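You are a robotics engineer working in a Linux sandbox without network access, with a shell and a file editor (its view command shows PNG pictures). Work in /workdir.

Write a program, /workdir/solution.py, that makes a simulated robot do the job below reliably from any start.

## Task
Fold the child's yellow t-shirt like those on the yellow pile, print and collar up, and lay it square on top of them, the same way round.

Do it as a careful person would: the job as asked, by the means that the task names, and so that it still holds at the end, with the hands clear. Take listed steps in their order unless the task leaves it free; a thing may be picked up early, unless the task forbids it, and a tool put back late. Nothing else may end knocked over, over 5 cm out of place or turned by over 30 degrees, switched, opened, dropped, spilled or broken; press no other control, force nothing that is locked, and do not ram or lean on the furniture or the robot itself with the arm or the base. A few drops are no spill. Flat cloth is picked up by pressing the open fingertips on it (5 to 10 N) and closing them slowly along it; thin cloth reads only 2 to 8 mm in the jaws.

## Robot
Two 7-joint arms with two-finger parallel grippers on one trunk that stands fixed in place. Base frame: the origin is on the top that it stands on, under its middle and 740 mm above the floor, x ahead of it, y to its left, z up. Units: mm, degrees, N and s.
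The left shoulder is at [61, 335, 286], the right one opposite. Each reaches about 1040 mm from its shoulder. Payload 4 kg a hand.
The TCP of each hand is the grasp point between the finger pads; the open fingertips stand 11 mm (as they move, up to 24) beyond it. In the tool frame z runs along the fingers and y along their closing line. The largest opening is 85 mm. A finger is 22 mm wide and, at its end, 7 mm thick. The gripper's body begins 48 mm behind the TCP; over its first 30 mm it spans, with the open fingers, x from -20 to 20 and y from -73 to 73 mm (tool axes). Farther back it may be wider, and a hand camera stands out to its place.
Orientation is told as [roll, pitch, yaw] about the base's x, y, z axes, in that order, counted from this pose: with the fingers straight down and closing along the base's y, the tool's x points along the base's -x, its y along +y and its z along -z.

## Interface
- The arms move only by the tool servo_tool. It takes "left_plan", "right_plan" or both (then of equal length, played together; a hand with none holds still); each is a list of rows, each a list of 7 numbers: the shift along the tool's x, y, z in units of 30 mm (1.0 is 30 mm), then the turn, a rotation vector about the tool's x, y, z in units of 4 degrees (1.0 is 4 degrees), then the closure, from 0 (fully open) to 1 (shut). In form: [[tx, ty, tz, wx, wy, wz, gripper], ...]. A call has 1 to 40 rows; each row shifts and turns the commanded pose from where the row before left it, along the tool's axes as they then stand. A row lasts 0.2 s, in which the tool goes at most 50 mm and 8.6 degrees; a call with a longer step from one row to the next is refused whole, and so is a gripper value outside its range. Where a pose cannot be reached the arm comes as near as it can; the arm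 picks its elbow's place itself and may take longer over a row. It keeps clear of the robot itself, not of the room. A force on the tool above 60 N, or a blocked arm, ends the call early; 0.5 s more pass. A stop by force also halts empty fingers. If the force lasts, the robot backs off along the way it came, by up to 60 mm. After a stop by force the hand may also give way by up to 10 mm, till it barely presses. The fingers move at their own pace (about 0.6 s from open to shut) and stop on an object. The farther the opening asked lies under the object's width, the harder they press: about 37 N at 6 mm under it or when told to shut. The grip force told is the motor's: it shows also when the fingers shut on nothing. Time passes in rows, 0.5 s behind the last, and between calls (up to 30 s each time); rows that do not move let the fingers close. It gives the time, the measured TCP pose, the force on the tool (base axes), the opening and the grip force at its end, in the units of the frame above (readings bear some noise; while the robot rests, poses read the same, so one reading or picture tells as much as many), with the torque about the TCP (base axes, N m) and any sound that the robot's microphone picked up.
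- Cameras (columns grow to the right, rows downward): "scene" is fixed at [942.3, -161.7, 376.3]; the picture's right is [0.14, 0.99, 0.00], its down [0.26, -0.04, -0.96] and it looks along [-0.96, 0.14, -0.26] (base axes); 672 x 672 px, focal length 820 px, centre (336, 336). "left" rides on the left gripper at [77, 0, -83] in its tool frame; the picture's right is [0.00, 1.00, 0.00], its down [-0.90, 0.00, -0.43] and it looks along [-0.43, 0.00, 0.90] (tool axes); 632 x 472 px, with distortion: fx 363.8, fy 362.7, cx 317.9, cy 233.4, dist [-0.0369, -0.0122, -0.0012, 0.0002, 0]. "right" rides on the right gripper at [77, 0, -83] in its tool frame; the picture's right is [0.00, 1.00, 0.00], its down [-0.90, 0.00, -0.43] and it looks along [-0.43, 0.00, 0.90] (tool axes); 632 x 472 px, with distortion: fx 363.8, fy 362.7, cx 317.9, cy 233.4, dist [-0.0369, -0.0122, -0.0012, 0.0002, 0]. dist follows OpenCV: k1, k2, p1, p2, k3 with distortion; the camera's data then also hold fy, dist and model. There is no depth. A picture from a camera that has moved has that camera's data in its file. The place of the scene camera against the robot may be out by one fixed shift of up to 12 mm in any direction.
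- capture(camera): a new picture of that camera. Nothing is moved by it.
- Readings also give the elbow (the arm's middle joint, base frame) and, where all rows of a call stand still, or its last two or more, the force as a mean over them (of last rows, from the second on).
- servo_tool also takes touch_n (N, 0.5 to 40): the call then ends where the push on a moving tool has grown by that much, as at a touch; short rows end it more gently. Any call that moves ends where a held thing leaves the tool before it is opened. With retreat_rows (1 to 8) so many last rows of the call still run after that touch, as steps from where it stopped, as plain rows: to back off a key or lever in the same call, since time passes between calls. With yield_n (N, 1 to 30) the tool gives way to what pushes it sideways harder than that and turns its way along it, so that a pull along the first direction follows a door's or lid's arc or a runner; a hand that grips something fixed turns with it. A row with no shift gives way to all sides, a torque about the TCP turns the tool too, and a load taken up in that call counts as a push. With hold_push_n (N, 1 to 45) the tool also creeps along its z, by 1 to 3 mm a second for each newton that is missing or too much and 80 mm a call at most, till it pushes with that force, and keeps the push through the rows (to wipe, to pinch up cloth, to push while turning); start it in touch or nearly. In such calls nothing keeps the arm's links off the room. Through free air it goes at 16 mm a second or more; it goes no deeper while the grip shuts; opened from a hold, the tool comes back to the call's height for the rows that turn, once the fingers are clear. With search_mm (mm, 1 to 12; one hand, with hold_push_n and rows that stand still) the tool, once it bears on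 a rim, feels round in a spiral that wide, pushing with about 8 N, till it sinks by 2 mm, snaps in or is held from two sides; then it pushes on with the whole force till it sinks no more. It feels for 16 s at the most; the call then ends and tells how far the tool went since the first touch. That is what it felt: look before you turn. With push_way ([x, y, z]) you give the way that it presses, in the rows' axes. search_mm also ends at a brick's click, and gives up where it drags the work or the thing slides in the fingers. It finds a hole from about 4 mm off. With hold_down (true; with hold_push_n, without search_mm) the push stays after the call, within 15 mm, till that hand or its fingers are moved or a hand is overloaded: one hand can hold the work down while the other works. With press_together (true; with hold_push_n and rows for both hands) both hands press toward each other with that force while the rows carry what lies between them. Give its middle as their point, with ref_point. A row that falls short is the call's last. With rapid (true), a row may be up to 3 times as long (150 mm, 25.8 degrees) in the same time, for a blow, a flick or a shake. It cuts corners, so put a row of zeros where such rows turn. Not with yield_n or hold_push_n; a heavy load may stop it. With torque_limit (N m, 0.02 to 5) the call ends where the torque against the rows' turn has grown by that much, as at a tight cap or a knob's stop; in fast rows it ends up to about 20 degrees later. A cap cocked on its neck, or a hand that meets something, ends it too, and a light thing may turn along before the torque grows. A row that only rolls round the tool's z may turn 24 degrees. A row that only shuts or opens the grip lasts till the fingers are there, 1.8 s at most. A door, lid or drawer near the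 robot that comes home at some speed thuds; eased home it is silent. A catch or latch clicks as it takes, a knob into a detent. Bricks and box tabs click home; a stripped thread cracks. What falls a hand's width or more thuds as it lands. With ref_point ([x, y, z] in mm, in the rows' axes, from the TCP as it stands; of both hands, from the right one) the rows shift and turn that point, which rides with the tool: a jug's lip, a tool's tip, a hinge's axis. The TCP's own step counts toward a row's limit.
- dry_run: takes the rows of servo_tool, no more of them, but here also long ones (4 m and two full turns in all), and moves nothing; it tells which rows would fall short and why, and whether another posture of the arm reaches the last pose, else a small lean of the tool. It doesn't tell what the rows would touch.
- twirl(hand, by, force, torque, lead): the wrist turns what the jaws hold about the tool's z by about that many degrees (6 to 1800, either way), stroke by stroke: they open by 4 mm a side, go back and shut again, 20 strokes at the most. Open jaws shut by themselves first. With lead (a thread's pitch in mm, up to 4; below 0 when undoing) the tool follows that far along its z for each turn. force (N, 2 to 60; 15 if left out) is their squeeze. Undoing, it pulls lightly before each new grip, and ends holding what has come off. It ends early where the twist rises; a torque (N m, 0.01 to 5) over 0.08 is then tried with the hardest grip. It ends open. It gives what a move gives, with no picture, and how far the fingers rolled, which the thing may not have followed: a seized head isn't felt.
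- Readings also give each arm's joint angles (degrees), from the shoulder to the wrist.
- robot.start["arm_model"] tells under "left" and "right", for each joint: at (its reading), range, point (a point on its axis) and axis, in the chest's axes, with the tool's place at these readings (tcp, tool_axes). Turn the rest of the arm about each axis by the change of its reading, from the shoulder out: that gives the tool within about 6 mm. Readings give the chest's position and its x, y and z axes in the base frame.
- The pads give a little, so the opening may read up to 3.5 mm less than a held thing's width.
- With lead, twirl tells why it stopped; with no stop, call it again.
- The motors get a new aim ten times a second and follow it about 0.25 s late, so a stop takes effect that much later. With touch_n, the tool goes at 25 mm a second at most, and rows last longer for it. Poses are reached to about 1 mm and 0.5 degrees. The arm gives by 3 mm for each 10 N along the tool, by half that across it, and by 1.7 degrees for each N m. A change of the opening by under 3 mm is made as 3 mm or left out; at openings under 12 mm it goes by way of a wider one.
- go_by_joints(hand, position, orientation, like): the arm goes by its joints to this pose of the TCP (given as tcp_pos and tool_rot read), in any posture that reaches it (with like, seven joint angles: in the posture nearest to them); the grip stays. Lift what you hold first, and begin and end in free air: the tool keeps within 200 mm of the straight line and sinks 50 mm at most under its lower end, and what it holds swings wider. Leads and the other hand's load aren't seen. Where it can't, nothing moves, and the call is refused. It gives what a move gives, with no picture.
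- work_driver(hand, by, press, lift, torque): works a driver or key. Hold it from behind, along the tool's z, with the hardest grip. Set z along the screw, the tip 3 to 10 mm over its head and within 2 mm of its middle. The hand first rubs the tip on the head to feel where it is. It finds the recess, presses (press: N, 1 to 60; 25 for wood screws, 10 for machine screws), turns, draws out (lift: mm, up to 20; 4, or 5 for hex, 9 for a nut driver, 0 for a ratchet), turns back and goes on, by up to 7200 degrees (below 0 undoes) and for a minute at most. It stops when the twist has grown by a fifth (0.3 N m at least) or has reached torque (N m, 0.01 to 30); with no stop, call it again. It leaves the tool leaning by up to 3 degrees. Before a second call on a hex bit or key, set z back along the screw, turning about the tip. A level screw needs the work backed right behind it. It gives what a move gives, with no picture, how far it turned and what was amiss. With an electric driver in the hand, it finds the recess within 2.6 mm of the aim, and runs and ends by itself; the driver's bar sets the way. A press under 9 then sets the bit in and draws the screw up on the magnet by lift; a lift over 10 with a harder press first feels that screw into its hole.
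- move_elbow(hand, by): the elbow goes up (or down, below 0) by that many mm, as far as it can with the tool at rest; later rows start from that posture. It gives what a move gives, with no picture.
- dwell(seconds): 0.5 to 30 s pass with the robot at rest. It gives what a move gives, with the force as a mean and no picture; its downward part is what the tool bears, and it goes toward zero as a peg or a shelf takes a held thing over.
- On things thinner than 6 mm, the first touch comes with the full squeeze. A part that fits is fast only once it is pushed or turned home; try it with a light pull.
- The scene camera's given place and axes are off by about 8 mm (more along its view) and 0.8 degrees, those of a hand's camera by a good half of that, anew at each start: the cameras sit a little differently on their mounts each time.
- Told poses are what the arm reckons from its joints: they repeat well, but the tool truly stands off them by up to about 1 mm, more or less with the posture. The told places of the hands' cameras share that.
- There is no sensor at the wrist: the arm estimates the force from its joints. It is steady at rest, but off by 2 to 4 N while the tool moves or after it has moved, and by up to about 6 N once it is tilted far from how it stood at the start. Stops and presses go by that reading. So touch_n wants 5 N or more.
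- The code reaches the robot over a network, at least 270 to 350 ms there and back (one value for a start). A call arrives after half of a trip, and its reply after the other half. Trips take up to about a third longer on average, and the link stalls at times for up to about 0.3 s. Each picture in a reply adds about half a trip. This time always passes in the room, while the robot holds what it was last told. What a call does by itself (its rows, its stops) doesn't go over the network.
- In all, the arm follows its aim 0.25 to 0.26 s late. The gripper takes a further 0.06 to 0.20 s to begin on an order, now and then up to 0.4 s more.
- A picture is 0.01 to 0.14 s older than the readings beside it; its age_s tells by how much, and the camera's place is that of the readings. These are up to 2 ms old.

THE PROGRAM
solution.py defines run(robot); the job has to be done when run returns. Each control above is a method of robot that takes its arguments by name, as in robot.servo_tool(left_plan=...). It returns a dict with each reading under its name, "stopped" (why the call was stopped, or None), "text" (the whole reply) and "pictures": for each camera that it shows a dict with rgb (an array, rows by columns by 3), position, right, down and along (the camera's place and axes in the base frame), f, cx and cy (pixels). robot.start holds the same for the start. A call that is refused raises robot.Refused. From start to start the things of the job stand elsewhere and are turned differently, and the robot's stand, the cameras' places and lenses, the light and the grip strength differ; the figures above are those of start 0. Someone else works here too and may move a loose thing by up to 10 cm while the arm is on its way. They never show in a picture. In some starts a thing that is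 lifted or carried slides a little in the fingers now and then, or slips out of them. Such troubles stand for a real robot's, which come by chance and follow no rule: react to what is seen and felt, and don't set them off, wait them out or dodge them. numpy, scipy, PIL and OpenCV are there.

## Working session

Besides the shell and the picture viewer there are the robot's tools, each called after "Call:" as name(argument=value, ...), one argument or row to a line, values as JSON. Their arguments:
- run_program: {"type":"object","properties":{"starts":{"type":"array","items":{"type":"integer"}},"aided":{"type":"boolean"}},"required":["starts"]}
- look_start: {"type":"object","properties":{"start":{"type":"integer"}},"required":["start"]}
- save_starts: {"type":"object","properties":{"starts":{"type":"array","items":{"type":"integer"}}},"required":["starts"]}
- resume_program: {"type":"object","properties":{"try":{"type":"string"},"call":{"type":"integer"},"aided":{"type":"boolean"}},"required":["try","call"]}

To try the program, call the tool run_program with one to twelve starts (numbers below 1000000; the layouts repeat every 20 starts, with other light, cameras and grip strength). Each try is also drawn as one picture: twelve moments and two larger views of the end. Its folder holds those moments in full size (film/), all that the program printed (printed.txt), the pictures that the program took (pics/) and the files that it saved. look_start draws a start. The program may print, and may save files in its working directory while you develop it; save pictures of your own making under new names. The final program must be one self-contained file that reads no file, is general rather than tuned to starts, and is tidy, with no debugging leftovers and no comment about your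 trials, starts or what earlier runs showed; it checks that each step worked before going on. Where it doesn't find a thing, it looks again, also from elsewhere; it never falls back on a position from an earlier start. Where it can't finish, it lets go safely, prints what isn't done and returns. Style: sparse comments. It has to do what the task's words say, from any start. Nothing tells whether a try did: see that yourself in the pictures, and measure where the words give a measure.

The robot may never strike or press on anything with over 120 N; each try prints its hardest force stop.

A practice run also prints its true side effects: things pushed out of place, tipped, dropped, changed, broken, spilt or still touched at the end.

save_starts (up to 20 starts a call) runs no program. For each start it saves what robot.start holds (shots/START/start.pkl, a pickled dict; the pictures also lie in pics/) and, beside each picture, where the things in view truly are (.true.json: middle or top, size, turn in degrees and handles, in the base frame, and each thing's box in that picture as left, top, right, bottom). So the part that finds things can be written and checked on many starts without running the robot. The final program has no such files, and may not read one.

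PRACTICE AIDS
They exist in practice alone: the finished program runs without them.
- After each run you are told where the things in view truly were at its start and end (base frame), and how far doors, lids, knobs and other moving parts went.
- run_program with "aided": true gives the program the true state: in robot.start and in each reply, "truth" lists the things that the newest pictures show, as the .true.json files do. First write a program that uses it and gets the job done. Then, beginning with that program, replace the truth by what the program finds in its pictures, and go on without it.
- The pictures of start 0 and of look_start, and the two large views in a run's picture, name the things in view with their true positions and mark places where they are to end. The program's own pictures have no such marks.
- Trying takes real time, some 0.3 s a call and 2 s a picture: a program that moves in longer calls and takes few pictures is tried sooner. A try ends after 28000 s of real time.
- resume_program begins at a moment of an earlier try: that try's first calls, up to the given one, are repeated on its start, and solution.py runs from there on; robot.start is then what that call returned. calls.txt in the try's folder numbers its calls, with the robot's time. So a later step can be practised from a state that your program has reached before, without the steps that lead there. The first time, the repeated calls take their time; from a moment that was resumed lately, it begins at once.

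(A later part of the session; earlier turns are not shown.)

```bash
cd /workdir && python dev/edges2.py runs/029_* ; python dev/ends.py v/a.jpg 4 1.3 runs/029_*; cat runs/028_*/printed.txt runs/029_*/printed.txt | sort | uniq -c; cmp solution.py runs/029_start892019/solution.py && cmp solution.py dev/main.py && echo same; grep -nE "open\(|truth|import os|pickle|json" solution.py; grep -n "#" solution.py; python dev/measure.py runs/028_* runs/029_* | awk '{for(i=1;i<=NF;i++) if($i=="cross") printf "%s ",$(i+1)}'
```

```text
824002  collar   6.2 fold   3.8 left   3.9 right  -5.9 | length +10.0 width  -2.0 | out of own side:  3.0  3.0
835004  collar   3.9 fold  -3.9 left  -2.5 right   7.5 | length  +0.0 width  +5.0 | out of own side:  5.0  7.0
846008  collar   4.9 fold   9.1 left   9.6 right  -2.6 | length +14.0 width  +7.0 | out of own side:  9.0  5.0
857012  collar   4.5 fold   0.5 left  -1.9 right   3.9 | length  +5.0 width  +2.0 | out of own side:  4.0  7.0
868014  collar   6.3 fold   3.7 left   8.3 right  -0.3 | length +10.0 width  +8.0 | out of own side:  7.0  4.0
879015  collar  11.2 fold  -1.2 left  15.3 right  -6.3 | length +10.0 width  +9.0 | out of own side:  6.0  1.0
881016  collar  12.4 fold   5.6 left   7.4 right  12.6 | length +18.0 width +20.0 | out of own side:  6.0  9.0
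892019  collar   4.4 fold   1.6 left  -1.5 right  -8.5 | length  +6.0 width -10.0 | out of own side:  3.0  1.0
mean [6.7 2.4 4.8 0.  9.1 4.9 5.4 4.6]
min  [  3.9  -3.9  -2.5  -8.5   0.  -10.    3.    1. ]
max  [12.4  9.1 15.3 12.6 18.  20.   9.   9. ]
     20 The shirt lies folded on the pile.
same
19:SHOULDER_ROOM = 135  # from a shoulder's column to the middle of a gripper's body
23:SPLAY = 21  # outward lean that keeps the cameras of two facing hands apart
24:HALF_SPAN = 67  # the least that facing hands keep from their middle
26:SIDE_BITE, HEM_BITE, FOLD_BITE = 25, 20, 30  # cloth taken into the fingers
27:TAPER = 10  # the creases close in toward the hem, so that it stays hidden under the chest
28:DRAG = 35  # how far the collar is drawn in on the pile
29:DIP = 25  # how far the collar first hangs below the pile's top, whose edge then sweeps the hem back
45:# ---------------------------------------------------------------- geometry
141:# ---------------------------------------------------------------- arms
282:# ---------------------------------------------------------------- vision
533:# ---------------------------------------------------------------- the job
540:        self.spot = np.array([340.0, 0.0])  # where the shirt is expected,
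541:        self.heading = 0.0  # and which way its hem or fold faces
545:        self.target = None  # the pile's frame, once the shirt lies on it
547:    # -- looking
610:    # -- handling
667:        # The far side is left room for the fingers by drawing the shirt away from the pile.
690:        # The strip is first drawn outward, so that the hands can stay upright over the collar.
759:        # The collar comes down short of its place, and is drawn in so that both halves lie taut.
771:    # -- the course of the work
-3.4 2.4 -2.4 -3.5 4.7 -1.6 -3.5 0.1 -3.1 3.8 -4.4 -0.9 3.1 0.1 -0.7 -3.0 3.5 2.9 -2.9 -2.5 
```

View /workdir/v/a.jpg

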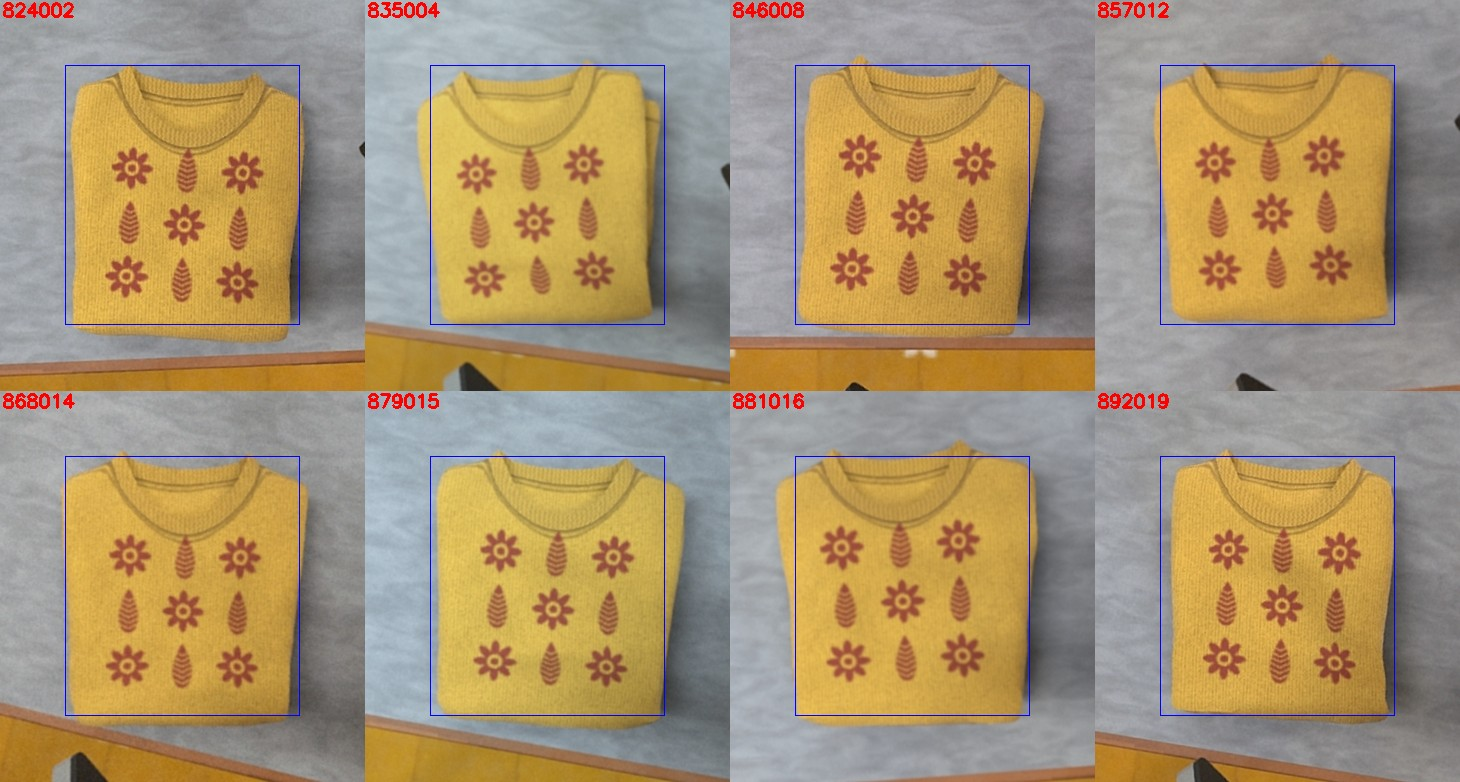

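View /workdir/runs/029_start892019/film.png

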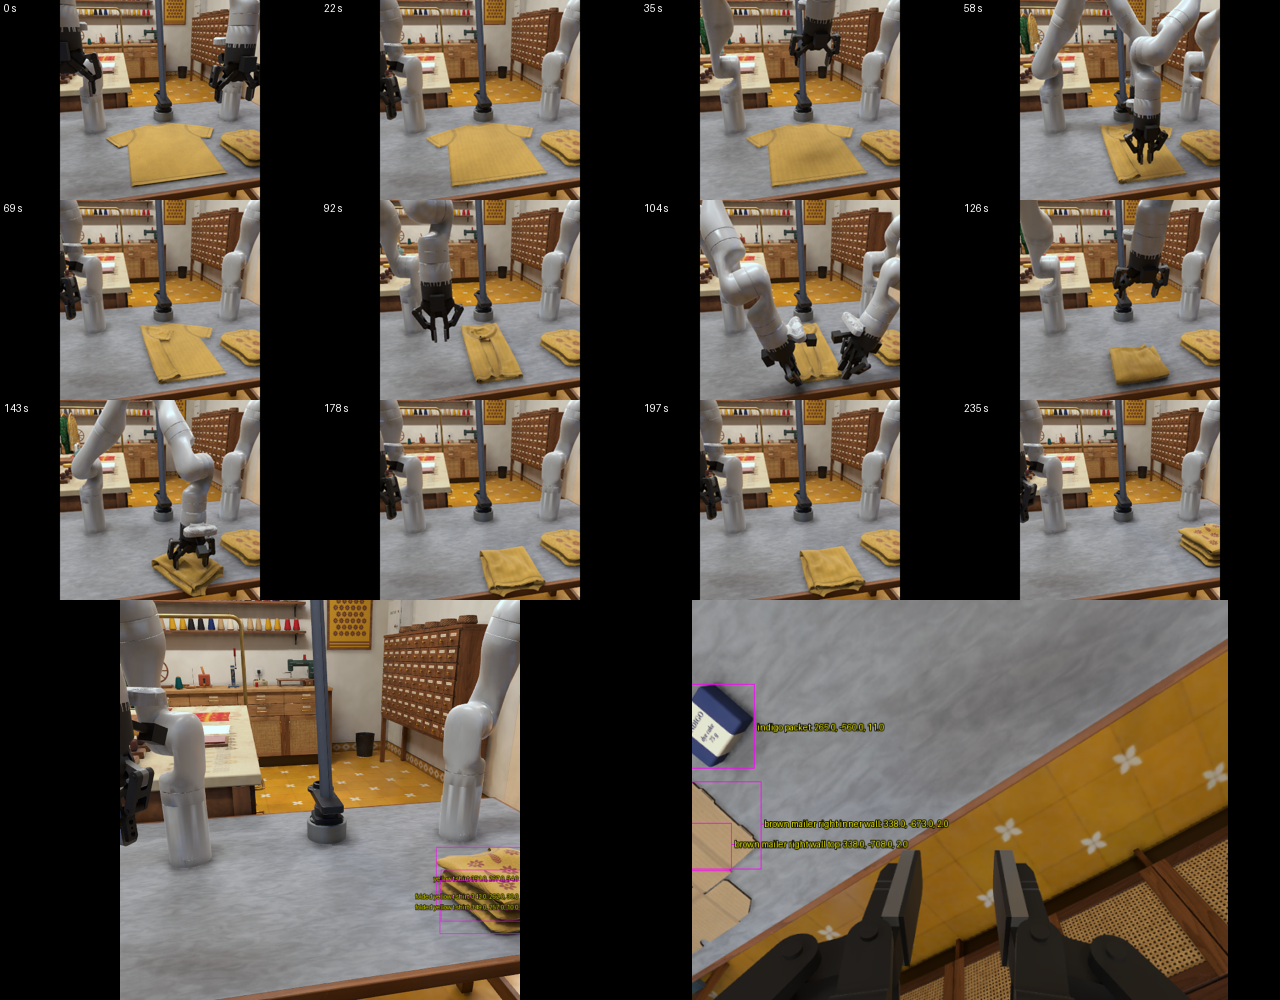

